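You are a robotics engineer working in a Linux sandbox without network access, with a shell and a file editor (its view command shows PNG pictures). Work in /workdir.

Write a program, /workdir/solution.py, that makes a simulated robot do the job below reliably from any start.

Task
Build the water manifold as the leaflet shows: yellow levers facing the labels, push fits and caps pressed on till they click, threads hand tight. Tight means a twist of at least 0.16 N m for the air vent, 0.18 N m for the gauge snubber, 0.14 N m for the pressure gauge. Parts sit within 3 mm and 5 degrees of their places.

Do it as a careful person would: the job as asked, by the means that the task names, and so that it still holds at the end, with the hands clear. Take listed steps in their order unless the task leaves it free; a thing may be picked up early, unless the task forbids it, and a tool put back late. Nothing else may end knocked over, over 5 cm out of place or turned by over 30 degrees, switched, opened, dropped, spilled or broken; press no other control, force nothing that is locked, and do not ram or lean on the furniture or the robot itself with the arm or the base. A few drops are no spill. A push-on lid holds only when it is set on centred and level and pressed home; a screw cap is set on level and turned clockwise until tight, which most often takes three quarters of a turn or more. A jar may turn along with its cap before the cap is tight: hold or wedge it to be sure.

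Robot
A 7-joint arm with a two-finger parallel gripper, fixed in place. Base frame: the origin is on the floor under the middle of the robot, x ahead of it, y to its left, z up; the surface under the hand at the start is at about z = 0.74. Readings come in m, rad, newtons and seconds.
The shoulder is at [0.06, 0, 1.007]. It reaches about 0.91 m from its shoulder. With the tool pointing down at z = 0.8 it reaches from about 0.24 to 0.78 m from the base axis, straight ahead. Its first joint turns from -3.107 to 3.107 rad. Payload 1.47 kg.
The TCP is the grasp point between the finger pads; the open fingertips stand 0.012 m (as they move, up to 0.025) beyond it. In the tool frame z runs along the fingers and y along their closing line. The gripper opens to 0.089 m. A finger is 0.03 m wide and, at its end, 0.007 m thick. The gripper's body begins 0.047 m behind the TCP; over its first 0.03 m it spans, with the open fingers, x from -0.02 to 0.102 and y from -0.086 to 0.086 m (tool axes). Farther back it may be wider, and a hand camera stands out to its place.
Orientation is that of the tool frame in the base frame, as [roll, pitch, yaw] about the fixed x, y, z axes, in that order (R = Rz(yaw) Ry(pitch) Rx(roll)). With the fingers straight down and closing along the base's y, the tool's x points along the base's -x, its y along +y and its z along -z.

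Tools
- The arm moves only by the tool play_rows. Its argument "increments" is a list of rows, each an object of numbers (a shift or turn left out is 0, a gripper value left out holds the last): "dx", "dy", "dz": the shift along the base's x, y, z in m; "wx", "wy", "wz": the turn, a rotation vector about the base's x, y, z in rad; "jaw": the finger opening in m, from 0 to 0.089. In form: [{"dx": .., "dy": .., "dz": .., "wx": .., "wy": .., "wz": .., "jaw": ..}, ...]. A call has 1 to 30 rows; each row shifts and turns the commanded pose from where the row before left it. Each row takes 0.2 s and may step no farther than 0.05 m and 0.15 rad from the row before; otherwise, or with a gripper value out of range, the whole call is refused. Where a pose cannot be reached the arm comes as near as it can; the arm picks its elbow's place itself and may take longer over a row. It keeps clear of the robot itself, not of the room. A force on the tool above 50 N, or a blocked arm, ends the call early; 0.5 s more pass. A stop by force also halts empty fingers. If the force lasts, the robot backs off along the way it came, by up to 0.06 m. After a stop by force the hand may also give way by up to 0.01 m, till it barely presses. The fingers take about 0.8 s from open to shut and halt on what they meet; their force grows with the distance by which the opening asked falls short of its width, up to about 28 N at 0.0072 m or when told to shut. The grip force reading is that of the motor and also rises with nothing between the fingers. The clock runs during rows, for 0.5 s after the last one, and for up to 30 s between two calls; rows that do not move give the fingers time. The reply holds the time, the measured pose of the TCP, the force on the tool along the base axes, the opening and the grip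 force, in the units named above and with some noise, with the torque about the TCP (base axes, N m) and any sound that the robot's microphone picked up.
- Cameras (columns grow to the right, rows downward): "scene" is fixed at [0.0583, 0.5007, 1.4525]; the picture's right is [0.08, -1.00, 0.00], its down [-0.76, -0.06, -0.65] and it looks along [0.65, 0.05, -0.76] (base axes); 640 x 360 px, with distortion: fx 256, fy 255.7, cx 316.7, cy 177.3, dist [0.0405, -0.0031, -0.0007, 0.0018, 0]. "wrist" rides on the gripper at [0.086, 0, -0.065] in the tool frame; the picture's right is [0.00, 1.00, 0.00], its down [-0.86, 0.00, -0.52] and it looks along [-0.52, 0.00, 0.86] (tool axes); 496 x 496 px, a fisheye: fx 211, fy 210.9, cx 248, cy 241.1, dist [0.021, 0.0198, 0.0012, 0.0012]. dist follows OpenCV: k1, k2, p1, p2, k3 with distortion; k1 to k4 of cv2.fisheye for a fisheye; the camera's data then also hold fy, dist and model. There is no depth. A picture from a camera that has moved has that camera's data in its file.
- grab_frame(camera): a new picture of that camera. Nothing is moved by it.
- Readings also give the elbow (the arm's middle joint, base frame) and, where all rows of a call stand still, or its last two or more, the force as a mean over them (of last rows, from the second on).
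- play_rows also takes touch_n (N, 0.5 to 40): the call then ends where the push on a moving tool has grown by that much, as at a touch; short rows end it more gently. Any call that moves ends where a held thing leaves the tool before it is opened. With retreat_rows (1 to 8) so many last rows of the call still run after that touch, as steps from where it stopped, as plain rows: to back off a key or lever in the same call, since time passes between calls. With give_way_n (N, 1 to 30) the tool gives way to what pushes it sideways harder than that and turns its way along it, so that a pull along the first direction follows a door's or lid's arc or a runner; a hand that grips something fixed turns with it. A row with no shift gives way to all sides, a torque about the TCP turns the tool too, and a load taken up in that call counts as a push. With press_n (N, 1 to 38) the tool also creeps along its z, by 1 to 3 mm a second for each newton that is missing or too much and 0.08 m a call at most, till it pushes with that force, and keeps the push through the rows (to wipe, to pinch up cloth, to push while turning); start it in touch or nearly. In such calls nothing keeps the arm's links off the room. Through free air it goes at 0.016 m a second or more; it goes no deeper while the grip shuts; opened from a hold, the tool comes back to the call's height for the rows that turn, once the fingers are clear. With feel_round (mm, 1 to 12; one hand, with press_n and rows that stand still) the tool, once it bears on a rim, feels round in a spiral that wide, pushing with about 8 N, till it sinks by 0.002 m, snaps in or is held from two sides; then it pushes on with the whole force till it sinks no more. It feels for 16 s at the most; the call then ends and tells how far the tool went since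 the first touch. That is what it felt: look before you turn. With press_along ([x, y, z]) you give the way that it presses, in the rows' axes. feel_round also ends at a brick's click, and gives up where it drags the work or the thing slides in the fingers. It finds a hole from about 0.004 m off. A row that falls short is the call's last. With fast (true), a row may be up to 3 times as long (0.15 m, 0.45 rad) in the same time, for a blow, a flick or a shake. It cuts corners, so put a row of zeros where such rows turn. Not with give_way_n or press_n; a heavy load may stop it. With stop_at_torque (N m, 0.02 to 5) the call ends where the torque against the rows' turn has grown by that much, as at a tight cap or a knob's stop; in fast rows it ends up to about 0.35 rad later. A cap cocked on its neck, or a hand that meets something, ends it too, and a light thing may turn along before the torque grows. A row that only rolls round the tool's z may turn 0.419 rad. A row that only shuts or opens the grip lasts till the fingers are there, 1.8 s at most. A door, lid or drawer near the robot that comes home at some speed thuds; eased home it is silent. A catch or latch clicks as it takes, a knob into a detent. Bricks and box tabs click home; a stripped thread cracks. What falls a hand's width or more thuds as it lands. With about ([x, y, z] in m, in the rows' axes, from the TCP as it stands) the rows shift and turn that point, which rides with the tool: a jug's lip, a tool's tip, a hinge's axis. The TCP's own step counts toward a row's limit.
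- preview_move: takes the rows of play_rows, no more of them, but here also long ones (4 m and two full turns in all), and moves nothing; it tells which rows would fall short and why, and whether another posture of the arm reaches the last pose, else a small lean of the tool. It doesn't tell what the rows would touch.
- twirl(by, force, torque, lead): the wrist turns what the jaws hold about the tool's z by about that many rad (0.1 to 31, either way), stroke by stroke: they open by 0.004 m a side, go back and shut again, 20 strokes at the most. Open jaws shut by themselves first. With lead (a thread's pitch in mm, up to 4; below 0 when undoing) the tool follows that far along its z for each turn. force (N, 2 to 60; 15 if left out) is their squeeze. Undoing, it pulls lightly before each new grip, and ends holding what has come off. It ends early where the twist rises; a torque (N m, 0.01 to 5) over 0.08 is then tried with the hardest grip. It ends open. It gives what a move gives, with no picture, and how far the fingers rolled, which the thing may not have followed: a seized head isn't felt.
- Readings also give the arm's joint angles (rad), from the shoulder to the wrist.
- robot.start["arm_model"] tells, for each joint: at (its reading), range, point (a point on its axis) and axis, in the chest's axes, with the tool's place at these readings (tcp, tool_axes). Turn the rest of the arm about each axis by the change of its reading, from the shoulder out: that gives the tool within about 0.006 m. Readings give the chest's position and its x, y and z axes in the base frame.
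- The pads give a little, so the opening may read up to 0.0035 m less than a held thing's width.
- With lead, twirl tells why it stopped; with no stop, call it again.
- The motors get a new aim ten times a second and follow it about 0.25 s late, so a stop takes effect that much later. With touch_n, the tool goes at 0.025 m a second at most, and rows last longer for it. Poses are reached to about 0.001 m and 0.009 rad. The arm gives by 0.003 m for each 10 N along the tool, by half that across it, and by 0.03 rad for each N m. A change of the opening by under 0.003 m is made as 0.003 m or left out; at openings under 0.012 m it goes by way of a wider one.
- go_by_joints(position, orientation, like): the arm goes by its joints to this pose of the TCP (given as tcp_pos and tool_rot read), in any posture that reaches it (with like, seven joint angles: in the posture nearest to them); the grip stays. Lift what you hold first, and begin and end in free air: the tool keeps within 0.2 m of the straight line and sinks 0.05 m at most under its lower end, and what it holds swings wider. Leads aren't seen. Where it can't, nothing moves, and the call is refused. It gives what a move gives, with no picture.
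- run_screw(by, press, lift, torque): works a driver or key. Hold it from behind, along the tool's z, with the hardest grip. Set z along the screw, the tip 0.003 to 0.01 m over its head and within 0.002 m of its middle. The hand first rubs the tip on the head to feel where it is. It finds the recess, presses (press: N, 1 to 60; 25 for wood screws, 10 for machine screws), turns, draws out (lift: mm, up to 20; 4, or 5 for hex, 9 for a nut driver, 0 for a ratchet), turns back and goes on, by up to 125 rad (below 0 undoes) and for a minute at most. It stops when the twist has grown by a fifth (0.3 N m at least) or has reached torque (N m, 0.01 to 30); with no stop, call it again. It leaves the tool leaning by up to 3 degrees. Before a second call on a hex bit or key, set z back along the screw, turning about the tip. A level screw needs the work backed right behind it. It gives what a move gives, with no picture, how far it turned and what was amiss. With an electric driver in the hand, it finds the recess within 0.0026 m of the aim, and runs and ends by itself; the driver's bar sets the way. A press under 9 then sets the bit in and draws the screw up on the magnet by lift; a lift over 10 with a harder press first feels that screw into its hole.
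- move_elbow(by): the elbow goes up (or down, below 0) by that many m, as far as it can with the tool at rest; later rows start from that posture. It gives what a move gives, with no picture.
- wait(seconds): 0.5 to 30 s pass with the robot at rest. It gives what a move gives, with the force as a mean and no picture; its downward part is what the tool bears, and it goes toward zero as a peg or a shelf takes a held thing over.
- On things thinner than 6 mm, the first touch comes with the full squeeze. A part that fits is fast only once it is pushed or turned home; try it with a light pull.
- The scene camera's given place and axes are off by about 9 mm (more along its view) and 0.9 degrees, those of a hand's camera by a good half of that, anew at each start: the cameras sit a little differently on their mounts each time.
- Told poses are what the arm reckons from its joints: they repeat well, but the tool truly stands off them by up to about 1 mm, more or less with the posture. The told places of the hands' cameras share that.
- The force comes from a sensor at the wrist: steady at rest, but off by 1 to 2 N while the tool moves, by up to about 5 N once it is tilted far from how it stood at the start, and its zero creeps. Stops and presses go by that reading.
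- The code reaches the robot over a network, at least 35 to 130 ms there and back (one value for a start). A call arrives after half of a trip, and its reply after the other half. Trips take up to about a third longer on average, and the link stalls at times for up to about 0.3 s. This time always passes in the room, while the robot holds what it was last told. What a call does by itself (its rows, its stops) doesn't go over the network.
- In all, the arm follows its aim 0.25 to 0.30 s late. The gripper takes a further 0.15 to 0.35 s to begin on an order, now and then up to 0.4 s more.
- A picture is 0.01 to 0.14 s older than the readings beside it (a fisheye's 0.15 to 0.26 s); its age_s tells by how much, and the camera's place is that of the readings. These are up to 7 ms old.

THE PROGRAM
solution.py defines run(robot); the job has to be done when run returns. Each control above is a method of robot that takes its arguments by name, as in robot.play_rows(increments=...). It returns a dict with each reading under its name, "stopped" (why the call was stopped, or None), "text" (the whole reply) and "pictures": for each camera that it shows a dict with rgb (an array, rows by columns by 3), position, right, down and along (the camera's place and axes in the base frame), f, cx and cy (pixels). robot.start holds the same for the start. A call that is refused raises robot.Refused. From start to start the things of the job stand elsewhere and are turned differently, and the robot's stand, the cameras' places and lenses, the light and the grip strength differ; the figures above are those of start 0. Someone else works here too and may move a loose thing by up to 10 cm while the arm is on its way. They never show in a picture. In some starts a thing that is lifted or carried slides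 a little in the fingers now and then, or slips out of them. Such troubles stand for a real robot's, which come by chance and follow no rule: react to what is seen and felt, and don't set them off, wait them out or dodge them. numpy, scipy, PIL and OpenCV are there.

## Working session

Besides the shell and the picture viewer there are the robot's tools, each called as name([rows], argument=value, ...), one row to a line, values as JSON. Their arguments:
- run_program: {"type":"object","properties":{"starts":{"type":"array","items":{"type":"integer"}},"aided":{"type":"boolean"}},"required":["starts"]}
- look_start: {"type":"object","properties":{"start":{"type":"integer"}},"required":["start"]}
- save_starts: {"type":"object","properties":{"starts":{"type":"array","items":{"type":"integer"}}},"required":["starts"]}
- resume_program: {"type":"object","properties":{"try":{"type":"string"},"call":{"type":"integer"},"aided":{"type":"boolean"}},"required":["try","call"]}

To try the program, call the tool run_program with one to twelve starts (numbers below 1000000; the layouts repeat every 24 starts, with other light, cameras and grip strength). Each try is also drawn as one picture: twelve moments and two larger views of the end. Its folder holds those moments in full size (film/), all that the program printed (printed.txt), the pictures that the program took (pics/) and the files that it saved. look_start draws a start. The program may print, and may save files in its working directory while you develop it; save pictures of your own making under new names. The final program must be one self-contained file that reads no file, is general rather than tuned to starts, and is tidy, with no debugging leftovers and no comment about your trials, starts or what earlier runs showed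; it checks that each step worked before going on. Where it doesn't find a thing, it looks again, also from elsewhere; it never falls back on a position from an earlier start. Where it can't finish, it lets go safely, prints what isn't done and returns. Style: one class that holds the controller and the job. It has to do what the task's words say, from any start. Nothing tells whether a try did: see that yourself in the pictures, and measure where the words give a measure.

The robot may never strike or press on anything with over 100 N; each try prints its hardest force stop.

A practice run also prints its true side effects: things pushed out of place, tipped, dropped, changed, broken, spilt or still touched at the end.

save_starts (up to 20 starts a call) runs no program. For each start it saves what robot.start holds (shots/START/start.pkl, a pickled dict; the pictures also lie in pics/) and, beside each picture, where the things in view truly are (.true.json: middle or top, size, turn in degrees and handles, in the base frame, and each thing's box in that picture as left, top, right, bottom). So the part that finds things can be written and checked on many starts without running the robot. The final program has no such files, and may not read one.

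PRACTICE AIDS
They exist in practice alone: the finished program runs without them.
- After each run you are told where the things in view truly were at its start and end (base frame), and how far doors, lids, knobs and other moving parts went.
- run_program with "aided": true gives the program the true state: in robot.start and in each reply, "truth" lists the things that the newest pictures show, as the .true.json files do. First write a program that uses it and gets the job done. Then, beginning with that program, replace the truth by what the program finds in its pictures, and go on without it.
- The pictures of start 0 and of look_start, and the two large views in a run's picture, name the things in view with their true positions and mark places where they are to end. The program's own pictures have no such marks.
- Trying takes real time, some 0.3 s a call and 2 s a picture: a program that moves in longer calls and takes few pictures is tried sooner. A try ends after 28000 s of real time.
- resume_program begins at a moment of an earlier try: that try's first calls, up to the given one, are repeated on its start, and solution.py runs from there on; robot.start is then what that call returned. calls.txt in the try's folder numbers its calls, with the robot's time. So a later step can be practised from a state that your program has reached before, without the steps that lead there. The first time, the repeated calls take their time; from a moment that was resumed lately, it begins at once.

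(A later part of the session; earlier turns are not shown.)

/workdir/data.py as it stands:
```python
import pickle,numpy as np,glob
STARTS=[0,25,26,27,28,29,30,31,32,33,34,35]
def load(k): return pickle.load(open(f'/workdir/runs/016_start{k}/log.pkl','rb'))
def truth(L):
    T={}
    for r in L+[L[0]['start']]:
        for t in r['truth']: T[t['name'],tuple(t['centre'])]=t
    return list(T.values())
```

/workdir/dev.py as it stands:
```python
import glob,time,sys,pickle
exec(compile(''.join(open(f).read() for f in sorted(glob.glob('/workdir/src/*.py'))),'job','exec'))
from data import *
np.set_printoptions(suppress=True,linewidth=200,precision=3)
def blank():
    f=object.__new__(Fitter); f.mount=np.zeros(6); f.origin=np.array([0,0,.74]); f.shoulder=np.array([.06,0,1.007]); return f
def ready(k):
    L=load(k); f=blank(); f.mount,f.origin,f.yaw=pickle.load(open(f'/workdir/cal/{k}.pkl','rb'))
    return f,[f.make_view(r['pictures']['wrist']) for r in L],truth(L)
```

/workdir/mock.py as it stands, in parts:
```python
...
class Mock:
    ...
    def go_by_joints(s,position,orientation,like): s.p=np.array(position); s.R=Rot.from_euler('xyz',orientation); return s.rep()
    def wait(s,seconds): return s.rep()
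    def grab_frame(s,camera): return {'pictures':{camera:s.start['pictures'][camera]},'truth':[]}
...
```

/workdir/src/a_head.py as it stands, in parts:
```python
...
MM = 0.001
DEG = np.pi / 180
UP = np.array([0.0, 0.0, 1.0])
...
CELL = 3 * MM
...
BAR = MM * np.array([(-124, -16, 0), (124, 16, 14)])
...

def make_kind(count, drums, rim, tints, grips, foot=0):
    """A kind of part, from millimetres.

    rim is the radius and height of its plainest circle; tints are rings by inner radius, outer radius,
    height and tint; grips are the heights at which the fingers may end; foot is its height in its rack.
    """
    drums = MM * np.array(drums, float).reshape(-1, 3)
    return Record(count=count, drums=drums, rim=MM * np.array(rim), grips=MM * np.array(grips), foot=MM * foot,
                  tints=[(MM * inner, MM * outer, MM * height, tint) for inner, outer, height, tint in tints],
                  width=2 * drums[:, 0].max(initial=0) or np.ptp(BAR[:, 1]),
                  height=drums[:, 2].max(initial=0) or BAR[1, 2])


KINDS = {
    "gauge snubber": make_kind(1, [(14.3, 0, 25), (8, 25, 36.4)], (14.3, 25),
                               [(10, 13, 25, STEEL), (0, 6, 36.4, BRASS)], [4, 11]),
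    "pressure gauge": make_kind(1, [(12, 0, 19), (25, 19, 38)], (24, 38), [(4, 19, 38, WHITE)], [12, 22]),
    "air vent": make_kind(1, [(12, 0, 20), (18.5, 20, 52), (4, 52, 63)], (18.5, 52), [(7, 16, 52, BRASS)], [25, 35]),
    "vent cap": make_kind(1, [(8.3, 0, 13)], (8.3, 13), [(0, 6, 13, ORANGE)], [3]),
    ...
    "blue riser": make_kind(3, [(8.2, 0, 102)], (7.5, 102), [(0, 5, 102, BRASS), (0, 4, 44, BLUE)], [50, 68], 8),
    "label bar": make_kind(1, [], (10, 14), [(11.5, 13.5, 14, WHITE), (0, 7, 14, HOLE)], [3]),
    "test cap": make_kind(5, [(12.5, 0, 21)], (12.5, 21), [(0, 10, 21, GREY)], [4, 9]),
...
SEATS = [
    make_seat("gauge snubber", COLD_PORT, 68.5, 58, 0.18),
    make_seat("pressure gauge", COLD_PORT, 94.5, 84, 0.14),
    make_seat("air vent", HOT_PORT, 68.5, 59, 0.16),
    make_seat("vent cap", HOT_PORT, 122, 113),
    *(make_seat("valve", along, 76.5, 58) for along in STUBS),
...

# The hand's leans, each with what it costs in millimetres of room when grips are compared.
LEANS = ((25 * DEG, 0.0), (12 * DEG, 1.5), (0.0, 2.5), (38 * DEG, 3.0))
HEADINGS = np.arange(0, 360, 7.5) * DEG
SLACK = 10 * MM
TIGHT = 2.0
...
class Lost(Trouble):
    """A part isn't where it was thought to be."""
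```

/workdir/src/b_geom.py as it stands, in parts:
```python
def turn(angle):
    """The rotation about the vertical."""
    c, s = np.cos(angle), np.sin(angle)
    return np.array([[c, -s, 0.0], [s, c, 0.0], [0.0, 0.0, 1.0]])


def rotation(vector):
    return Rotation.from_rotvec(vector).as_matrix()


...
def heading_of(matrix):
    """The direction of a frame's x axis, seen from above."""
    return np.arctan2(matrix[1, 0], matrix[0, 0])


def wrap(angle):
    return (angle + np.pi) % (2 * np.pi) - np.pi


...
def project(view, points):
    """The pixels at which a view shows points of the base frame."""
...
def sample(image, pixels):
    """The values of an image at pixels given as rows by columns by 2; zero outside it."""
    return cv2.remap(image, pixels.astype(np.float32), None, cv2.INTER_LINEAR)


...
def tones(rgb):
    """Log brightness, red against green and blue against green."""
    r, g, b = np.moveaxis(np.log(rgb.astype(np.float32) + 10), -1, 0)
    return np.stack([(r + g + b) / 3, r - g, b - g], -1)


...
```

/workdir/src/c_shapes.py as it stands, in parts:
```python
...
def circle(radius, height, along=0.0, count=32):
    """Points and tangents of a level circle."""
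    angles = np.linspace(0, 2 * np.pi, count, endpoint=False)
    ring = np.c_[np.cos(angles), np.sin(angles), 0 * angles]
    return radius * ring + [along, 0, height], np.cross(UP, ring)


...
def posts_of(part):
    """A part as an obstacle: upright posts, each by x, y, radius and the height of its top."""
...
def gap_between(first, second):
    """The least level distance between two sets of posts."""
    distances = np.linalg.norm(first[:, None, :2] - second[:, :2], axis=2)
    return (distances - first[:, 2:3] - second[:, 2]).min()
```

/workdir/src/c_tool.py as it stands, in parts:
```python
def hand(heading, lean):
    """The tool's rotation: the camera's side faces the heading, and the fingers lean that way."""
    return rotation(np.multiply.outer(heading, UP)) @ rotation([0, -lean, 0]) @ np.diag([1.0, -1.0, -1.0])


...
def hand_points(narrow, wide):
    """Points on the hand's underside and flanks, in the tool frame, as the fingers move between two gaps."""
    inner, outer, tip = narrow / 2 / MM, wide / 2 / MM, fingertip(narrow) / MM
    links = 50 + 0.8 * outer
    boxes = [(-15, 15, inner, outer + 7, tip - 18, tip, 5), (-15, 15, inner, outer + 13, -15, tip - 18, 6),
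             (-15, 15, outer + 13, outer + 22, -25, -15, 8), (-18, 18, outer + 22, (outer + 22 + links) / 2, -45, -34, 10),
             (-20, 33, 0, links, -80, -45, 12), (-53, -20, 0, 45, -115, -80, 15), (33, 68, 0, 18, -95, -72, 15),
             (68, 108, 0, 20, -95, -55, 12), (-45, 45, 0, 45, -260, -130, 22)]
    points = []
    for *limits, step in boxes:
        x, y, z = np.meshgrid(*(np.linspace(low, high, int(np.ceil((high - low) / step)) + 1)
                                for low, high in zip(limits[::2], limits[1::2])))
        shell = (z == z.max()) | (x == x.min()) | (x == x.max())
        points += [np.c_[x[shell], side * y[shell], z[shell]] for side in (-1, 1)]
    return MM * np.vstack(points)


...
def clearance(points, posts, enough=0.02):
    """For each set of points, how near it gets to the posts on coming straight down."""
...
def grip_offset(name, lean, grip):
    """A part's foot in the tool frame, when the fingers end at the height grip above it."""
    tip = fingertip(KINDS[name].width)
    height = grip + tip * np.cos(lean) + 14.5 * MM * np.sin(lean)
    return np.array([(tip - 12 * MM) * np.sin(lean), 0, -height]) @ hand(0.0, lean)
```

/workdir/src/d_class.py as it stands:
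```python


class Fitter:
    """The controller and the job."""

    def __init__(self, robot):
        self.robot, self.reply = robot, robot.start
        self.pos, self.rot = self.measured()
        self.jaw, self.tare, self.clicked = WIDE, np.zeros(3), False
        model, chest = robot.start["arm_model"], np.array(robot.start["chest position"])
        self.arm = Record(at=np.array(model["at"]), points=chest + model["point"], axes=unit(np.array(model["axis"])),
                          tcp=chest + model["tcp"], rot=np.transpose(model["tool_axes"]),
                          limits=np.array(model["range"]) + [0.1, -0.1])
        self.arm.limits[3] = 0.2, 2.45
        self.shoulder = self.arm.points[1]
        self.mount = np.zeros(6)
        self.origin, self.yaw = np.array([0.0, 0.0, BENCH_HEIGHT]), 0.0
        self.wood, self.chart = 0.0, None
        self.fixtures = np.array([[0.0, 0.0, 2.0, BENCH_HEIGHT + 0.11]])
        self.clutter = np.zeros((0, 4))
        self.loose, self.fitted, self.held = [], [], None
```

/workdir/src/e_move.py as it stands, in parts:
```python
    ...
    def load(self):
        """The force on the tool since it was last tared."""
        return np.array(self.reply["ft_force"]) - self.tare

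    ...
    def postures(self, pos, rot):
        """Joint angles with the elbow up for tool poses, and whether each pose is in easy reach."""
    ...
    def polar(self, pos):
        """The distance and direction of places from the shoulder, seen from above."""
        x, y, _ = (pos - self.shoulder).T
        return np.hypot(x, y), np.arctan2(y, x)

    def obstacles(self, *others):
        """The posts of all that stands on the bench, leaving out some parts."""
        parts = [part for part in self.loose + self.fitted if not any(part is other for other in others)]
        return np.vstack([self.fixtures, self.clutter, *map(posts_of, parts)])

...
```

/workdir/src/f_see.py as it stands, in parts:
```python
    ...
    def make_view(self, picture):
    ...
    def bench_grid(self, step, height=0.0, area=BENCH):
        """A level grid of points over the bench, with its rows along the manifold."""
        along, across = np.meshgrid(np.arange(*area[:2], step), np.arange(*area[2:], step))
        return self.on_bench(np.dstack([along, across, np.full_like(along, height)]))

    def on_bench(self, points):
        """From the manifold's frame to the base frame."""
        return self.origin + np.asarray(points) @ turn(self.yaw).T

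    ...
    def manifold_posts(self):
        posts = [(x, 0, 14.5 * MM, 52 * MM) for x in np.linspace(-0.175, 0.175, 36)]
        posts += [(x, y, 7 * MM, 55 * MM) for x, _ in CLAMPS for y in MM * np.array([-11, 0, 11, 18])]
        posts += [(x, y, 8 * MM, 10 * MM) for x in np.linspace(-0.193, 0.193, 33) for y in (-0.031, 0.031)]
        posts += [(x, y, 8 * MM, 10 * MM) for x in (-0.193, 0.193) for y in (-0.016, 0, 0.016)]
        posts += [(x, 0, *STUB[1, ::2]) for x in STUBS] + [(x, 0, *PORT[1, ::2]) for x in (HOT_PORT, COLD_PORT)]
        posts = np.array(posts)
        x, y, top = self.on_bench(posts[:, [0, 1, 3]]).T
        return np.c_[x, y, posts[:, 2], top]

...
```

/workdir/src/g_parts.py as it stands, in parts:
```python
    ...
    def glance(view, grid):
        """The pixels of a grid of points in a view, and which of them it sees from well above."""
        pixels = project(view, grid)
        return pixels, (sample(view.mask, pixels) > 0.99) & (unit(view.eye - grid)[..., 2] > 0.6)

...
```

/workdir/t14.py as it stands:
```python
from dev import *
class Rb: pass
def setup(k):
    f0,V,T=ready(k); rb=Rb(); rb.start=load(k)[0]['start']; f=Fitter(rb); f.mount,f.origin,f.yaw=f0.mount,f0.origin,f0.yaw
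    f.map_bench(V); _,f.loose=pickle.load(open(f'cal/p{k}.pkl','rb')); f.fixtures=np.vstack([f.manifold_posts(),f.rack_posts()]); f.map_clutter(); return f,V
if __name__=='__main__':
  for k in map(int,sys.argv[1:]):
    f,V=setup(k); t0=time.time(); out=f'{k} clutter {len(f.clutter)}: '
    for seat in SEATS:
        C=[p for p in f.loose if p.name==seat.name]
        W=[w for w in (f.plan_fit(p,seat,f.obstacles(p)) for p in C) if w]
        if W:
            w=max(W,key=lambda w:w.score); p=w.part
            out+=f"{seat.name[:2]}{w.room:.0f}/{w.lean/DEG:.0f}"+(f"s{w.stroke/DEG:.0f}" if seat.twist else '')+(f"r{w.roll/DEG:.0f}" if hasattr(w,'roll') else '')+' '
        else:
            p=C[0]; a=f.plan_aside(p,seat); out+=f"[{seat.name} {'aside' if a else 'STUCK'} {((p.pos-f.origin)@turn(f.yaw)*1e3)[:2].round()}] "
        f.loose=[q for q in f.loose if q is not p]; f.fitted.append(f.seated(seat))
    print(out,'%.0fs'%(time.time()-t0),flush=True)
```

```bash
cd /workdir; cat > src/h_plan.py <<'E'

    # ---- Planning ----

    def seated(self, seat):
        """A part as it stands when it is home."""
        return Record(name=seat.name, pos=self.on_bench([seat.along, 0, seat.home]), rot=turn(self.yaw))

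    @staticmethod
    def tcp_at(part, grip, rot):
        """Where the TCP is when the hand, turned to rot, has a grip on a part."""
        return part.pos + grip.along * part.rot[:, 0] - rot @ grip_offset(part.name, grip.lean, grip.height)

    def room(self, part, posts, grip, headings):
        """For each heading, the millimetres of room round the hand that holds a part; below zero if out of reach."""
        width, rots = KINDS[part.name].width, hand(headings, grip.lean)
        tcp = self.tcp_at(part, grip, rots)
        posts = posts[np.linalg.norm(posts[:, :2] - part.pos[:2], axis=1) + posts[:, 2] > width / 2 + MM]
        if part.name == "valve":
            posts = np.vstack([posts, posts_of(part)[-3:]])
        room = np.full(len(headings), -1.0)
        free = np.flatnonzero((abs(np.sin(headings - heading_of(part.rot))) < 0.01) | (part.name != "label bar"))
        room[free] = clearance(tcp[free, None] + hand_points(width, width + SLACK) @ rots[free].transpose(0, 2, 1), posts)
        free = np.flatnonzero(room > 0)
        if len(free):
            reached = self.postures(np.vstack([tcp[free], tcp[free] + 0.07 * UP]), np.vstack([rots[free]] * 2))[1]
            room[free[~reached.reshape(2, -1).all(0)]] = -1
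        return room / MM

    def within_grasp(self, part, posts, room=TIGHT):
        return any(self.room(part, posts, grip, heading_of(part.rot) + HEADINGS).max() >= room
                   for grip in KINDS[part.name].grips)

    def plan(self, part, goal, posts, sweep=False):
        """The cheapest way to take a part to a goal, or None; with sweep there must be room to screw it on."""
        def cost_of(room):
            return np.where(room < TIGHT, np.inf, 20 / np.clip(room, TIGHT, 10) - 2)

        headings, goal_headings, best = heading_of(part.rot) + HEADINGS, heading_of(goal.rot) + HEADINGS, None
        askew, goal_askew = (abs(wrap(angles - self.polar(thing.pos)[1]))
                             for angles, thing in ((headings, part), (goal_headings, goal)))
        for grip in KINDS[part.name].grips:
            if best and best.cost < grip.cost + 1:
                break
            pick_cost = cost_of(self.room(part, posts, grip, headings)) + 0.5 * askew + grip.cost
            if np.isinf(pick_cost.min()):
                continue
            goal_room = self.room(goal, posts, grip, goal_headings)
            for strides, stride_cost in ((16, 0.0), (12, 1.0), (8, 3.0), (5, 6.0)) if sweep else ((0, 0.0),):
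                goal_cost = cost_of(np.min([np.roll(goal_room, k) for k in range(strides + 1)], 0))
                costs = pick_cost[:, None] + goal_cost + np.roll(goal_askew, strides // 2) + stride_cost
                if part.name in ("valve", "label bar"):
                    costs[~np.eye(len(HEADINGS), dtype=bool)] = np.inf
                i, j = np.unravel_index(costs.argmin(), costs.shape)
                if costs[i, j] < (best.cost if best else np.inf):
                    best = Record(part=part, goal=goal, grip=grip, heading=headings[i], goal_heading=goal_headings[j],
                                  stroke=strides * HEADINGS[1], roll=0.0, cost=costs[i, j])
        return best

    def plan_fit(self, part, seat, posts):
        if seat.name != "label bar":
            return self.plan(part, self.seated(seat), posts, sweep=seat.twist > 0)
        goal, grip, ways = self.seated(seat), KINDS[seat.name].grips[0], []
        sides = np.array([0, np.pi])
        rooms = self.room(part, posts, grip, heading_of(part.rot) + sides)
        for (side, room), roll in itertools.product(zip(sides, rooms), np.arange(0, 10) * DEG):
            rot = rotation(roll * goal.rot[:, 0]) @ hand(self.yaw + side, grip.lean)
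            tcp = self.tcp_at(goal, grip, rot) + (seat.entry - seat.home + 0.012) * UP
            if room >= TIGHT and self.postures(tcp[None], rot[None])[1][0]:
                ways.append(Record(part=part, goal=goal, grip=grip, heading=heading_of(part.rot) + side,
                                   goal_heading=self.yaw + side, roll=roll, cost=roll / DEG + 20 / room))
        return min(ways, key=lambda way: way.cost, default=None)

    def free_spots(self, part):
        """Places on the bench with much room round them and in easy reach, the best first."""
        grid = self.bench_grid(CELL)[::4, ::4][self.chart.inland[::4, ::4] > 0.035]
        posts = self.obstacles(part)
        length = np.linspace(-0.11, 0.11, 9) if part.name == "label bar" else [0.0]
        gaps = np.min([np.linalg.norm(grid[:, None, :2] + along * turn(self.yaw)[:2, 0] - posts[:, :2], axis=2)
                       for along in length], 0) - posts[:, 2] - KINDS[part.name].width / 2
        room = (gaps - 0.4 * np.maximum(posts[:, 3] - self.origin[2] - 0.04, 0)).min(1)
        along, across, _ = ((grid - self.origin) @ turn(self.yaw)).T
        score = (np.minimum(room, 0.04) - 0.2 * np.maximum(abs(self.polar(grid)[0] - 0.52) - 0.08, 0)
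                 - 0.3 * np.maximum(across + 0.13, 0) - 0.02 * np.linalg.norm(grid - part.pos, axis=1))
        score[(gaps.min(1) < 0.008) | (abs(along) + max(length) > 0.3)] = -1
        spots = []
        while len(spots) < 8 and score.max() > -1:
            spots.append(grid[score.argmax()])
            score[np.linalg.norm(grid - spots[-1], axis=1) < 0.03] = -1
        return spots

    def plan_aside(self, part):
        """A way to move a part to a free spot from which it can be fitted later, or None."""
        posts, seat = self.obstacles(part), self.open_seats(part.name)[0]
        if self.within_grasp(part, posts):
            for pos, yaw in itertools.product(self.free_spots(part), (0, 60, -60) if part.name == "valve" else (0,)):
                spot = Record(name=part.name, pos=pos, rot=turn(self.yaw + yaw * DEG))
                way = self.plan(part, spot, posts)
                if way and self.plan_fit(spot, seat, self.obstacles_at(seat, part)):
                    return way
        return None

    def open_seats(self, name):
        return [seat for seat in SEATS[len(self.fitted):] if seat.name == name]

    def obstacles_at(self, seat, part):
        """The posts that will stand when it is a seat's turn, leaving out the part meant for it."""
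        coming = SEATS[len(self.fitted):SEATS.index(seat)]
        used = [other for other in self.loose if any(other.name == earlier.name for earlier in coming)]
        return np.vstack([self.obstacles(part, *used), *(posts_of(self.seated(earlier)) for earlier in coming)])

    def next_move(self, seat):
        """The way to fit a part on the seat, or else to move one aside first; and whether it is the former."""
        for part in self.loose:
            if not self.within_grasp(part, self.obstacles_at(self.open_seats(part.name)[-1], part), TIGHT + 1):
                way = part.name == seat.name and self.plan_fit(part, seat, self.obstacles(part))
                if way:
                    return way, True
                if way := self.plan_aside(part):
                    return way, False
        parts = [part for part in self.loose if part.name == seat.name]
        ways = [way for part in parts if (way := self.plan_fit(part, seat, self.obstacles(part)))]
        if ways:
            return min(ways, key=lambda way: way.cost), True
        for part in parts:
            if way := self.plan_aside(part):
                return way, False
        for count, part in itertools.product((1, 2, 3), parts):
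            near = [other for other in self.loose if other is not part and "riser" not in other.name
                    and gap_between(posts_of(other), posts_of(part)) < 0.09]
            for group in itertools.combinations(near, count):
                if self.within_grasp(part, self.obstacles(part, *group)):
                    for other in group:
                        if way := self.plan_aside(other):
                            return way, False
        raise Lost(f"there is no {seat.name} within grasp")
E
python3 - <<'E'
s=open('/workdir/src/a_head.py').read()
a=s.index('def make_kind'); b=s.index('KINDS = {')
s=s[:a]+'''# The hand's leans in degrees, each with what it costs when ways to do a step are compared.
LEANS = ((25, 0.0), (12, 1.5), (0, 2.5), (38, 3.0))


def make_kind(count, drums, rim, tints, grips, foot=0):
    """A kind of part, from millimetres.

    rim is the radius and height of its plainest circle; tints are rings by inner radius, outer radius,
    height and tint; grips are the heights at which the fingers may end; foot is its height in its rack.
    """
    drums = MM * np.array(drums, float).reshape(-1, 3)
    if len(drums):
        width, height = 2 * drums[:, 0].max(), drums[:, 2].max()
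        grips = [Record(height=MM * grip, lean=DEG * lean, along=0.0, cost=cost + 1.2 * k)
                 for k, grip in enumerate(grips) for lean, cost in LEANS]
    else:
        _, width, height = BAR[1] - BAR[0]
        grips = [Record(height=MM * grips[0], lean=0.0, along=MM * along, cost=abs(along) / 30)
                 for along in (0, 35, -35, 70, -70, 90, -90, 105, -105)]
    return Record(count=count, drums=drums, rim=MM * np.array(rim), foot=MM * foot, width=width, height=height,
                  tints=[(MM * inner, MM * outer, MM * level, tint) for inner, outer, level, tint in tints],
                  grips=sorted(grips, key=lambda grip: grip.cost))


'''+s[b:]
a=s.index("# The hand's leans, each"); b=s.index('HEADINGS =')
s=s[:a]+s[b:]
open('/workdir/src/a_head.py','w').write(s)
s=open('t14.py').read()
a=s.index("    for seat in SEATS"); b=s.index("    print(out")
s=s[:a]+'''    for seat in SEATS:
        for it in range(8):
            try: w,fit=f.next_move(seat)
            except Trouble as e:
                p=[p for p in f.loose if p.name==seat.name][0]; out+=f"[STUCK {seat.name} {B(p)}] "; break
            p=w.part
            if fit:
                out+=f"{seat.name[:2]}{w.cost:.0f}/{w.grip.lean/DEG:.0f}"+(f"s{w.stroke/DEG:.0f}" if seat.twist else '')+(f"r{w.roll/DEG:.0f}" if w.roll else '')+' '; break
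            out+=f"[{p.name} {B(p)}>{B(w.goal)} c{w.cost:.0f} a{w.grip.along*1e3:.0f}] "; p.pos,p.rot=w.goal.pos,w.goal.rot
        f.loose=[q for q in f.loose if q is not p]; f.fitted.append(f.seated(seat))
'''+s[b:]
s=s.replace("if __name__","B=lambda p:'%d,%d'%tuple(((p.pos-f.origin)@turn(f.yaw)*1e3)[:2].round())\nif __name__")
open('t14.py','w').write(s)
E
(python3 t14.py 0 25 26 27 28 29 > /tmp/o1 2>&1 & python3 t14.py 30 31 32 33 34 35 >/tmp/o2 2>&1; wait; cat /tmp/o1 /tmp/o2)
```

```text
0 clutter 960: ga1/25s120 pr1/25s90 ai1/25s120 ve3/25 va4/25 va6/25 va7/25 va3/25 va7/12 re1/25 re1/25 bl1/25 bl1/25 bl1/25 [label bar 137,-90>-172,-236 c5 a90] la7/0r6 te0/25 te1/25 te1/25 te1/25 te1/25  22s
25 clutter 492: ga2/25s120 pr1/25s120 ai0/25s120 ve4/25 va3/25 va5/12 va7/12 va9/12 va9/25 re1/25 re1/25 bl1/25 bl1/25 bl1/25 [label bar 164,-89>116,-116 c5 a105] la4/0 te0/25 te1/25 te1/25 te2/25 te2/25  21s
26 clutter 851: [label bar 137,-90>188,-128 c1 a0] ga3/25s90 pr1/25s90 ai1/25s120 ve9/38 va4/25 va5/25 va6/12 [valve -295,-202>-88,-224 c5 a0] va4/25 [STUCK valve -192,155] re1/25 re1/25 bl1/25 bl1/25 bl1/25 la1/0 te0/25 te1/25 te1/25 te1/25 te3/25  36s
27 clutter 830: ga2/25s120 pr0/25s120 ai2/25s120 ve3/25 va3/25 va4/25 va5/25 va8/25 [valve 3,-228>104,-152 c12 a0] va5/0 re1/25 re1/25 bl1/25 bl1/25 bl1/25 [label bar 131,-73>140,-104 c7 a105] la2/0 te0/25 te1/25 te2/25 te2/25 te2/25  24s
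28 clutter 799: [valve -161,73>56,-236 c16 a0] ga1/25s120 pr1/25s120 ai2/25s120 [STUCK vent cap -12,-52] va2/25 va3/25 va3/25 va3/25 va12/25 re1/25 re1/25 bl0/25 bl0/25 bl0/25 la8/0r6 te0/25 te0/25 te1/25 te1/25 te3/25  31s
29 clutter 880: ga2/25s120 pr0/25s120 ai1/25s120 ve3/25 va3/0 va5/0 va13/0 va17/12 va9/12 re1/25 re1/25 bl0/25 bl1/25 bl1/25 [label bar 163,-74>116,-188 c5 a90] la1/0 te0/25 te1/25 te1/25 te1/25 te4/25  27s
30 clutter 1083: ga2/25s120 pr0/25s120 ai0/25s120 ve4/12 va3/12 va6/12 va7/12 va8/25 [valve -208,-280>44,-224 c6 a0] va5/0 re1/25 re1/25 bl1/25 bl1/25 bl1/25 [label bar 156,-73>116,-272 c5 a105] la2/0 te0/25 te1/25 te1/25 te1/25 te1/25  28s
31 clutter 921: [test cap -87,-52>140,-152 c6 a0] ga1/25s120 pr0/25s120 ai1/25s120 ve5/25 va3/25 va5/0 va6/12 [valve 2,-286>188,-212 c11 a0] va5/0 [STUCK valve -150,-201] re1/25 re1/25 bl1/25 bl1/25 bl1/25 [label bar 149,-75>176,-116 c6 a105] la2/0 te0/25 te1/25 te1/25 te2/25 te2/25  35s
32 clutter 618: ga1/25s120 pr0/25s120 ai1/25s120 ve2/25 va1/25 va7/12 va13/38 va11/12 va13/38 re1/25 re1/25 bl1/25 bl1/25 bl1/25 [label bar 149,-90>140,-128 c4 a-35] la1/0 te0/25 te1/25 te1/25 te1/25 te1/25  24s
33 clutter 760: ga2/25s120 pr0/25s120 ai1/25s120 ve3/25 va2/25 va6/12 va8/25 [STUCK valve 3,-238] [STUCK valve -124,-232] re1/25 re1/25 bl1/25 bl1/25 bl1/25 la3/0 te0/25 te1/25 te1/25 te2/25 te2/25  26s
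Traceback (most recent call last):
  File "/workdir/t14.py", line 12, in <module>
    try: w,fit=f.next_move(seat)
               ~~~~~~~~~~~^^^^^^
  File "job", line 1057, in next_move
IndexError: list index out of range
```

```bash
cd /workdir; cat > t15.py <<'E'
import t14; from t14 import *
ims=[]
for k,u,n,si in ((26,-192,155,8),(28,-12,-52,3),(31,-150,-201,8),(33,3,-238,7),(33,-124,-232,7),(34,-87,-223,3)):
    f,V=setup(k); p=min(f.loose,key=lambda p:np.linalg.norm(p.pos-f.on_bench([u/1e3,n/1e3,0])))
    posts=f.obstacles_at(SEATS[si],p); H=heading_of(p.rot)+HEADINGS
    print(k,p.name,'r %.3f'%f.polar(p.pos)[0],'yaw rel az %.0f'%(wrap(heading_of(p.rot)+np.pi/2-f.polar(p.pos)[1])/DEG))
    po=f.postures
    for g in sorted(KINDS[p.name].grips,key=lambda g:(g.height,g.lean))[-4:]:
        a=f.room(p,posts,g,H); f.postures=lambda P,R:(0,np.ones(len(P),bool)); b=f.room(p,posts,g,H); f.postures=po
        rel=wrap(H-f.polar(p.pos)[1]); o=np.argsort(rel)
        print('  %2.0f %2.0f '%(g.lean/DEG,g.height/MM)+''.join('.' if y<=0 else 'x' if x<0 else str(int(min(x,9))) for x,y in zip(a[o],b[o])))
    im=np.zeros((400,500,3),np.uint8)
    for x,y,r,t in sorted(np.vstack([posts,posts_of(p)]).tolist(),key=lambda q:q[3]):
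        a,b,_=(np.array([x,y,0])-f.origin)@turn(f.yaw)/.0016; h=min(255,int(60+(t-.74)*1200)); cv2.circle(im,(int(a+250),int(165-b)),int(r/.0016),(h,h,h),-1)
    cv2.circle(im,(int(u/1.6+250),int(165-n/1.6)),3,(0,0,255),-1); ims.append(im)
cv2.imwrite('v/a.png',np.vstack([np.hstack(ims[:3]),np.hstack(ims[3:])]))
E
python3 t15.py
```

```text
26 valve r 0.769 yaw rel az -112
   0 43 ............x.....................xxx...........
  12 43 ..........xxx...................................
  25 43 .......xxxxxx...................................
  38 43 .......xxxxxx...............0000................
28 vent cap r 0.666 yaw rel az 38
   0  3 ................................................
  12  3 ................................................
  25  3 ....................0...111.....................
  38  3 ........................x010....................
31 valve r 0.367 yaw rel az -85
   0 43 ............xxxx....................xxxx........
  12 43 ...........xxxxx......................x.........
  25 43 ............xxxx.................x..............
  38 43 ...........0xxxx...............x................
33 valve r 0.335 yaw rel az 85
   0 43 ........xxxxxxx.................xxxxxxx.........
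  12 43 .........xxxxx..................xxxxxxx.........
  25 43 ........xxxx.xx.................xxxxxxx.........
  38 43 ......0001...xxxx...............xxxxxx0.........
33 valve r 0.332 yaw rel az -3
   0 43 xxx.................xxxxxxx.................xxxx
  12 43 xx..................xxxxxxx..................xxx
  25 43 xx0.................xxxxxxx.................0xxx
  38 43 ....................xxxxxxx...................x.
34 vent cap r 0.390 yaw rel az 45
   0  3 ...x...........................x........x.......
  12  3 ...............................x................
  25  3 ..............xxxxxx...........xx...............
  38  3 ............0xxxxxxxxx..........................
```

View /workdir/v/a.png

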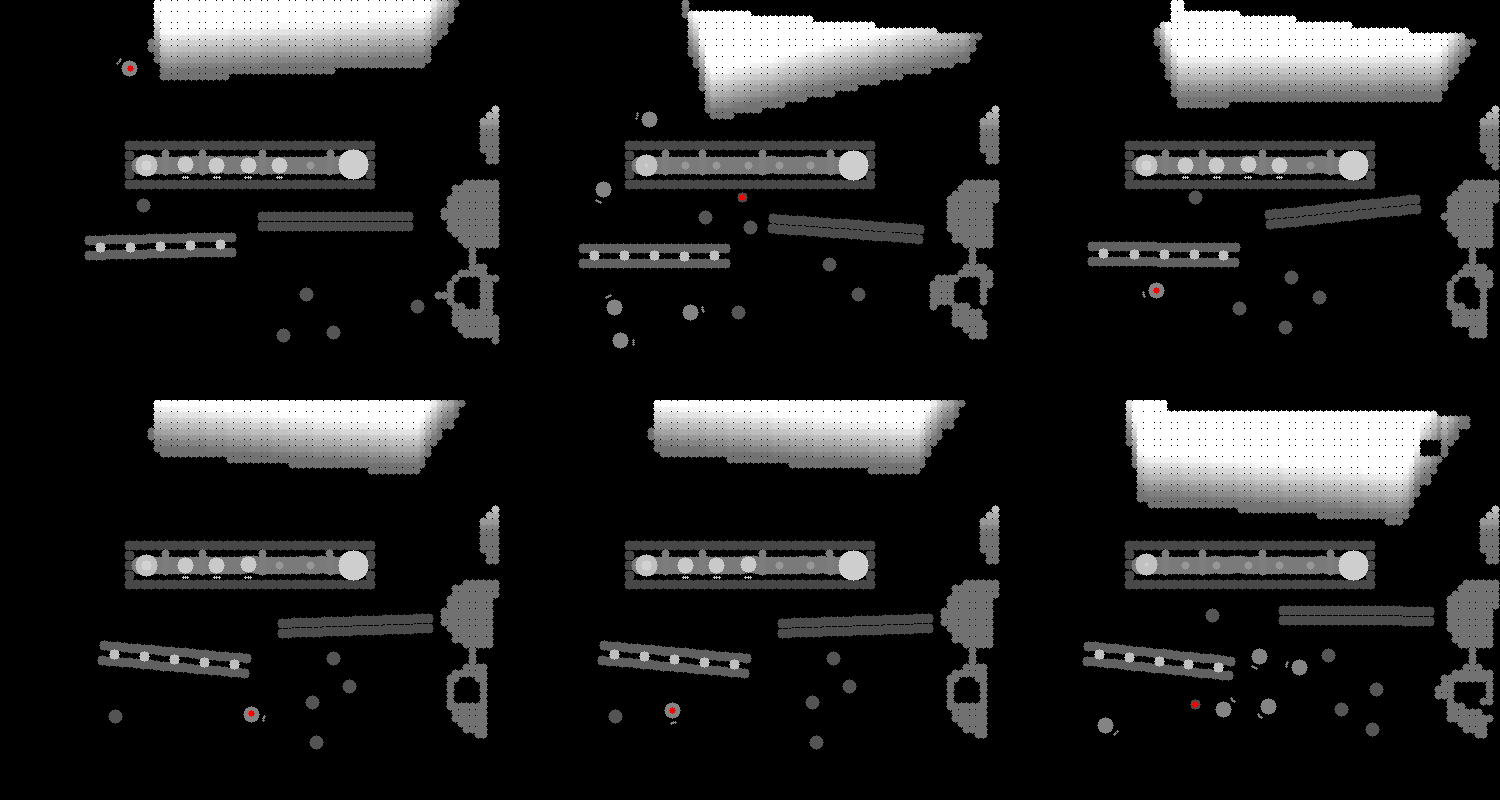

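```bash
cd /workdir; cat > t16.py <<'E'
import t14; from t14 import *
f,V=setup(33)
for r in (.25,.3,.35,.4,.45,.5,.7):
    p=f.shoulder+[r,0,-.2]; print(r,*f.postures(p[None],hand(0.,0.)[None]))
L=pickle.load(open('runs/010_start0/log.pkl','rb')); ims=[]
L+=[{**load(0)[0]['start']}]
for r in L:
    if 'scene' not in r['pictures']: continue
    v=f.make_view(r['pictures']['scene']); p=np.array(r['tcp_pos']); R=Rotation.from_euler('xyz',r['tool_rot']).as_matrix()
    c=project(v,p+R@[0,0,-.07]); S=2.4
    im=cv2.resize(cv2.getRectSubPix(v.lens['rgb'],(160,160),tuple(c)),None,fx=S,fy=S,interpolation=cv2.INTER_CUBIC)[...,::-1]
    im=np.clip(255*(im/255*1.2)**.7,0,255).astype(np.uint8); ims.append(im)
    print(p,r['tool_rot'],(v.eye-p)@R)
cv2.imwrite('v/a.png',np.hstack(ims))
E
python3 t16.py; ls runs/016_start0 runs/016_start0/film
```

```text
0.25 [[-1.521 -1.925  0.     2.45   0.717  2.621 -1.405]] [False]
0.3 [[ 0.    -1.645  0.     2.45   0.     1.4    0.   ]] [False]
0.35 [[ 0.    -0.17   0.     2.45   0.     0.608  0.   ]] [False]
0.4 [[0.    0.058 0.    2.45  0.    0.588 0.   ]] [False]
0.45 [[-0.     0.197  0.     2.311  0.     0.633  0.   ]] [ True]
0.5 [[-0.     0.332  0.     2.114  0.     0.696  0.   ]] [ True]
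0.7 [[-0.     1.028  0.     0.936  0.     1.178  0.   ]] [ True]
[0.298 0.601 1.164] [-1.574, -0.707, 0.085] [-0.001 -0.379 -0.081]
[0.298 0.601 1.164] [-1.574, -0.707, 0.085] [-0.001 -0.379 -0.081]
[0.297 0.601 1.164] [1.569, -0.864, -3.056] [ 0.379 -0.001 -0.08 ]
[0.297 0.601 1.164] [1.569, -0.864, -3.056] [ 0.379 -0.001 -0.08 ]
[0.429 0.241 1.083] [3.142, 0.0, 3.142] [ 0.371  0.26  -0.37 ]
runs/016_start0:
calls.txt
film
film.png
log.pkl
pics
printed.txt
solution.py

runs/016_start0/film:
00_0s.png
01_6s.png
02_11s.png
03_18s.png
04_23s.png
05_28s.png
06_35s.png
07_42s.png
08_47s.png
09_54s.png
10_66s.png
11_70s.png
```

View /workdir/v/a.png

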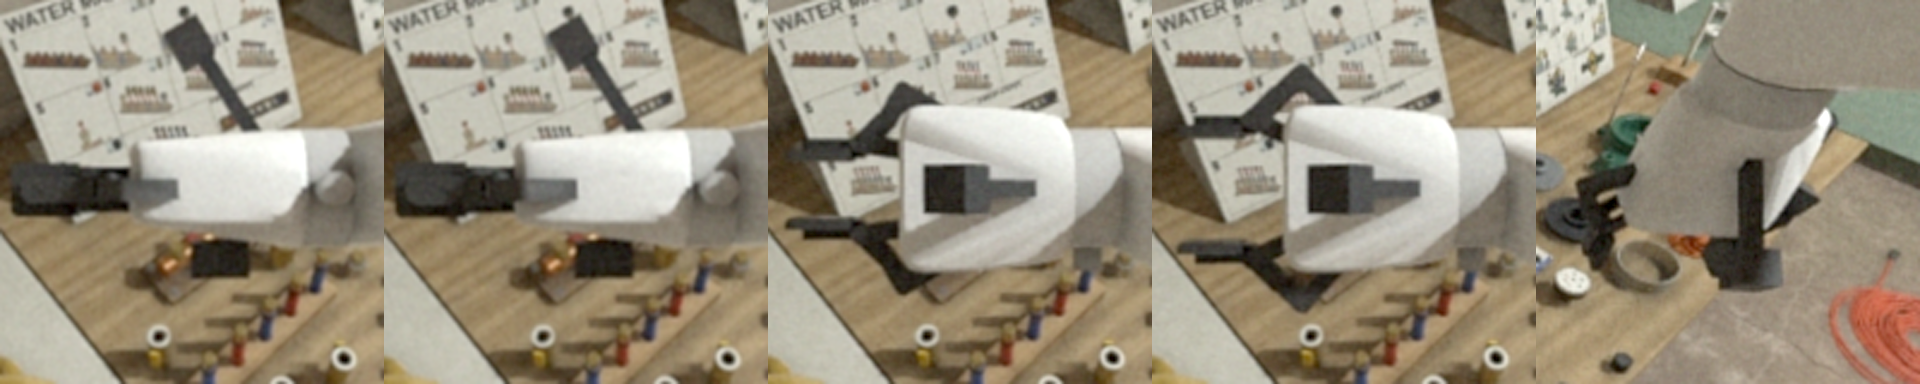

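```bash
cd /workdir; sed -i 's/self.arm.limits\[3\] = 0.2, 2.45/self.arm.limits[3] = 0.68, 3.02/' src/d_class.py
python3 - <<'E'
from dev import *
for k in (0,26,31):
    f,V,T=ready(k); out=[]
    for area in ((0.06,0.095,-0.04,-0.022),(0.18,0.2,-0.04,-0.02)):
        c=[]
        for h in np.arange(0,16):
            g=f.bench_grid(0.7*MM,h*MM,area); S=[]
            for v in V:
                px,ok=f.glance(v,g)
                if ok.all() and ((v.eye-f.origin)@turn(f.yaw))[1]<0: t=sample(v.tones[...,0],px); S.append((t-t.mean())/t.std())
            c.append(np.mean(S,0).var())
        out.append((np.argmax(c),round(max(c),2)))
    print(k,out)
E
cat > solution.py <<'E'
import numpy as np, pickle
from scipy.spatial.transform import Rotation as Rot
def run(robot):
    s=robot.start; c=np.array(s['pictures']['scene']['position']); log=[]
    p=np.array([0.297,0.601,1.164]); R0=Rot.from_euler('xyz',[1.569,-0.864,-3.056])
    for a in (np.pi-0.05,2.3):
        R=R0*Rot.from_euler('z',a)
        robot.go_by_joints(position=p.tolist(),orientation=R.as_euler('xyz').tolist())
        r=robot.wait(seconds=0.5); log.append({**r,**robot.grab_frame(camera='scene')})
    pickle.dump(log,open('log.pkl','wb'))
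E
```

```text
0 [(np.int64(11), np.float32(0.93)), (np.int64(3), np.float32(0.6))]
26 [(np.int64(12), np.float32(0.96)), (np.int64(3), np.float32(0.68))]
31 [(np.int64(12), np.float32(0.92)), (np.int64(6), np.float32(0.65))]
```

run_program(starts=[0], aided=true)

```text
start 0: the program ran to its end; ended at 8 s after 6 calls; force stops 0; side effects: none; picture: runs/017_start0/film.png
truly, at the start (base frame, m): label bar middle [0.657, 0.283, 0.747], turned -45.0 degrees; push-fit valve middle [0.297, 0.456, 0.77], turned -46.0 degrees; red riser middle [0.374, 0.474, 0.799], turned -42.0 degrees; test cap middle [0.459, 0.269, 0.75], turned 43.0 degrees; push-fit valve middle [0.327, 0.422, 0.77], turned -53.0 degrees; red riser middle [0.445, 0.41, 0.799], turned -42.0 degrees; test cap middle [0.488, 0.21, 0.75], turned 125.0 degrees; push-fit valve middle [0.377, 0.354, 0.77], turned 97.0 degrees; blue riser middle [0.338, 0.507, 0.799], turned -42.0 degrees; test cap middle [0.545, 0.122, 0.75], turned -48.0 degrees; push-fit valve middle [0.254, 0.413, 0.77], turned 166.0 degrees; blue riser middle [0.48, 0.378, 0.799], turned -42.0 degrees; test cap middle [0.518, 0.256, 0.75], turned 143.0 degrees; push-fit valve middle [0.379, 0.569, 0.77], turned -97.0 degrees; blue riser middle [0.409, 0.442, 0.799], turned -42.0 degrees; test cap middle [0.598, 0.249, 0.75], turned -119.0 degrees
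truly, at the end (base frame, m): push-fit valve middle [0.297, 0.456, 0.77], turned -46.0 degrees; red riser middle [0.374, 0.474, 0.799], turned -42.0 degrees; test cap middle [0.459, 0.269, 0.75], turned 43.0 degrees; push-fit valve middle [0.327, 0.422, 0.77], turned -53.0 degrees; red riser middle [0.445, 0.41, 0.799], turned -42.0 degrees; push-fit valve middle [0.377, 0.354, 0.77], turned 97.0 degrees; blue riser middle [0.338, 0.507, 0.799], turned -42.0 degrees; push-fit valve middle [0.254, 0.413, 0.77], turned 166.0 degrees; blue riser middle [0.48, 0.378, 0.799], turned -42.0 degrees; test cap middle [0.518, 0.256, 0.75], turned 143.0 degrees; push-fit valve middle [0.379, 0.569, 0.77], turned -97.0 degrees; blue riser middle [0.409, 0.442, 0.799], turned -42.0 degrees; air vent middle [0.539, 0.418, 0.772], turned -152.0 degrees; vent cap middle [0.385, 0.282, 0.747], turned -72.0 degrees; gauge snubber middle [0.532, 0.318, 0.758], turned -81.0 degrees; teal wiping cloth middle [0.176, 0.645, 0.759], its own corners [[0.075, 0.693, 0.741], [0.164, 0.644, 0.741], [0.287, 0.627, 0.741], [0.198, 0.747, 0.742]], 25% lying open
```

```bash
cd /workdir; cat > t16.py <<'E'
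from dev import *
f=blank(); L=pickle.load(open('runs/017_start0/log.pkl','rb'))+pickle.load(open('runs/010_start0/log.pkl','rb'))[:3:2]; ims=[]
for r in L:
    v=f.make_view(r['pictures']['scene']); p=np.array(r['tcp_pos']); R=Rotation.from_euler('xyz',r['tool_rot']).as_matrix()
    c=project(v,p+R@[0,0,-.07]); S=3
    im=cv2.resize(cv2.getRectSubPix(v.lens['rgb'],(160,160),tuple(c)),None,fx=S,fy=S,interpolation=cv2.INTER_CUBIC)[...,::-1]
    im=np.clip(255*(im/255*1.2)**.7,0,255).astype(np.uint8).copy(); g=r['finger_gap']
    for x,y in (project(v,p+hand_points(g,g)@R.T)-c+80)*S: im[int(y)%480,int(x)%480]=(0,255,0)
    ims.append(im)
cv2.imwrite('v/a.png',np.hstack(ims))
E
python3 t16.py
```

```text
(no output)
```

View /workdir/v/a.png

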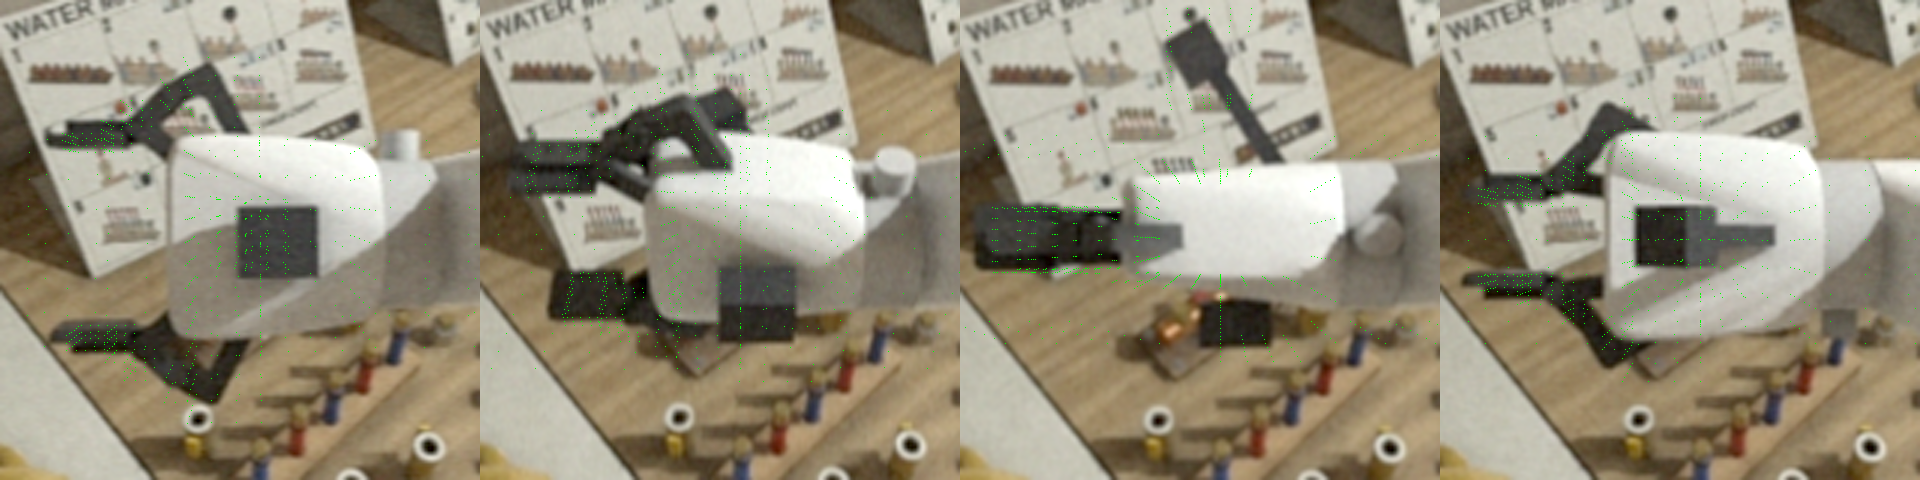

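```bash
cd /workdir; python3 - <<'E'
s=open('/workdir/src/c_tool.py').read()
a=s.index('    boxes = ['); b=s.index('    points = []\n    for *limits')
s=s[:a]+'''    boxes = [(-15, 15, inner, outer + 7, tip - 18, tip, 5), (-15, 15, inner, outer + 13, -15, tip - 18, 6),
             (-15, 15, outer + 13, outer + 22, -25, -15, 8), (-12, 12, outer + 22, (outer + 22 + links) / 2, -45, -34, 9),
             (-10, 10, 50, links, -75, -45, 10), (-20, 28, 0, 50, -80, -46, 12), (-31, 35, 0, 50, -130, -80, 16),
             (-53, -31, 0, 16, -115, -80, 12), (35, 68, 0, 7, -115, -85, 12), (68, 108, 0, 18, -95, -55, 12),
             (-42, 42, 0, 42, -260, -130, 21)]
'''+s[b:]
open('/workdir/src/c_tool.py','w').write(s)
s=open('/workdir/src/f_see.py').read()
s=s.replace("8 * MM, 10 * MM)","8 * MM, 12 * MM)")
open('/workdir/src/f_see.py','w').write(s)
s=open('t14.py').read()
s=s.replace("        f.loose=[q","        else: p=[p for p in f.loose if p.name==seat.name][0]; out+='LOOP '\n        f.loose=[q")
open('t14.py','w').write(s)
E
(python3 t14.py 0 25 26 27 28 29 > /tmp/o1 2>&1 & python3 t14.py 30 31 32 33 34 35 >/tmp/o2 2>&1; wait; cat /tmp/o1 /tmp/o2 | sed -E 's/ (re|bl|te)[0-4]\/25//g')
```

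```text
0 clutter 960: ga2/25s90 pr1/25s90 ai1/25s120 ve2/25 va3/25 va5/12 va6/25 va6/25 va3/25 la13/0r8  18s
25 clutter 492: ga2/25s120 pr0/25s120 ai0/25s120 ve4/25 va2/25 va3/25 va4/25 va5/12 va6/25 [label bar 164,-89>-184,-236 c4 a-35] la1/0  20s
26 clutter 851: ga2/25s90 pr3/25s60 ai0/25s120 ve2/25 va2/25 va5/25 va5/25 va7/12 [STUCK valve -192,155] la6/0r1  30s
27 clutter 830: ga1/25s120 pr0/25s120 ai2/25s120 ve3/25 va2/25 va3/25 va4/25 va4/25 va5/25 [label bar 131,-73>128,-212 c5 a105] la1/0  19s
28 clutter 799: [valve -161,73>56,-236 c16 a0] ga1/25s120 pr1/25s120 ai3/25s90 [STUCK vent cap -12,-52] va2/25 va3/25 va3/25 va3/25 va12/25 la9/0r7  33s
29 clutter 880: ga1/25s120 pr0/25s120 ai1/25s120 ve2/25 va2/25 va3/25 va4/12 va10/38 [valve -179,114>44,-152 c16 a0] va3/25 [label bar 163,-74>116,-188 c4 a70] la1/0  31s
30 clutter 1083: ga1/25s120 pr0/25s120 ai0/25s120 ve4/12 va2/25 va4/12 va6/12 va7/0 va7/12 [label bar 156,-73>-52,-260 c5 a90] la1/0  26s
31 clutter 921: [test cap -87,-52>140,-152 c10 a0] ga1/25s120 pr0/25s120 ai1/25s120 ve5/0 va2/25 va4/25 va5/25 va6/0 va6/12 [label bar 149,-75>-184,-212 c5 a90] la2/0  30s
32 clutter 618: ga1/25s120 pr0/25s120 ai1/25s120 ve2/25 va1/25 va3/25 va4/25 va6/0 va13/38 [label bar 149,-90>140,-128 c4 a-35] la1/0  20s
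33 clutter 760: ga2/25s120 pr0/25s120 ai1/25s120 ve3/25 va2/25 va3/25 va4/25 va4/12 va6/12 la4/0  18s
34 clutter 1158: ga3/25s120 pr0/25s120 ai0/25s120 ve4/25 va2/25 va3/25 va4/25 va5/0 va6/0 [label bar 171,-81>-40,-248 c4 a35] la1/0  27s
35 clutter 964: ga1/25s120 pr0/25s120 ai1/25s120 ve5/25 va2/25 va3/25 va4/12 va6/38 va8/0 la5/0  25s
```

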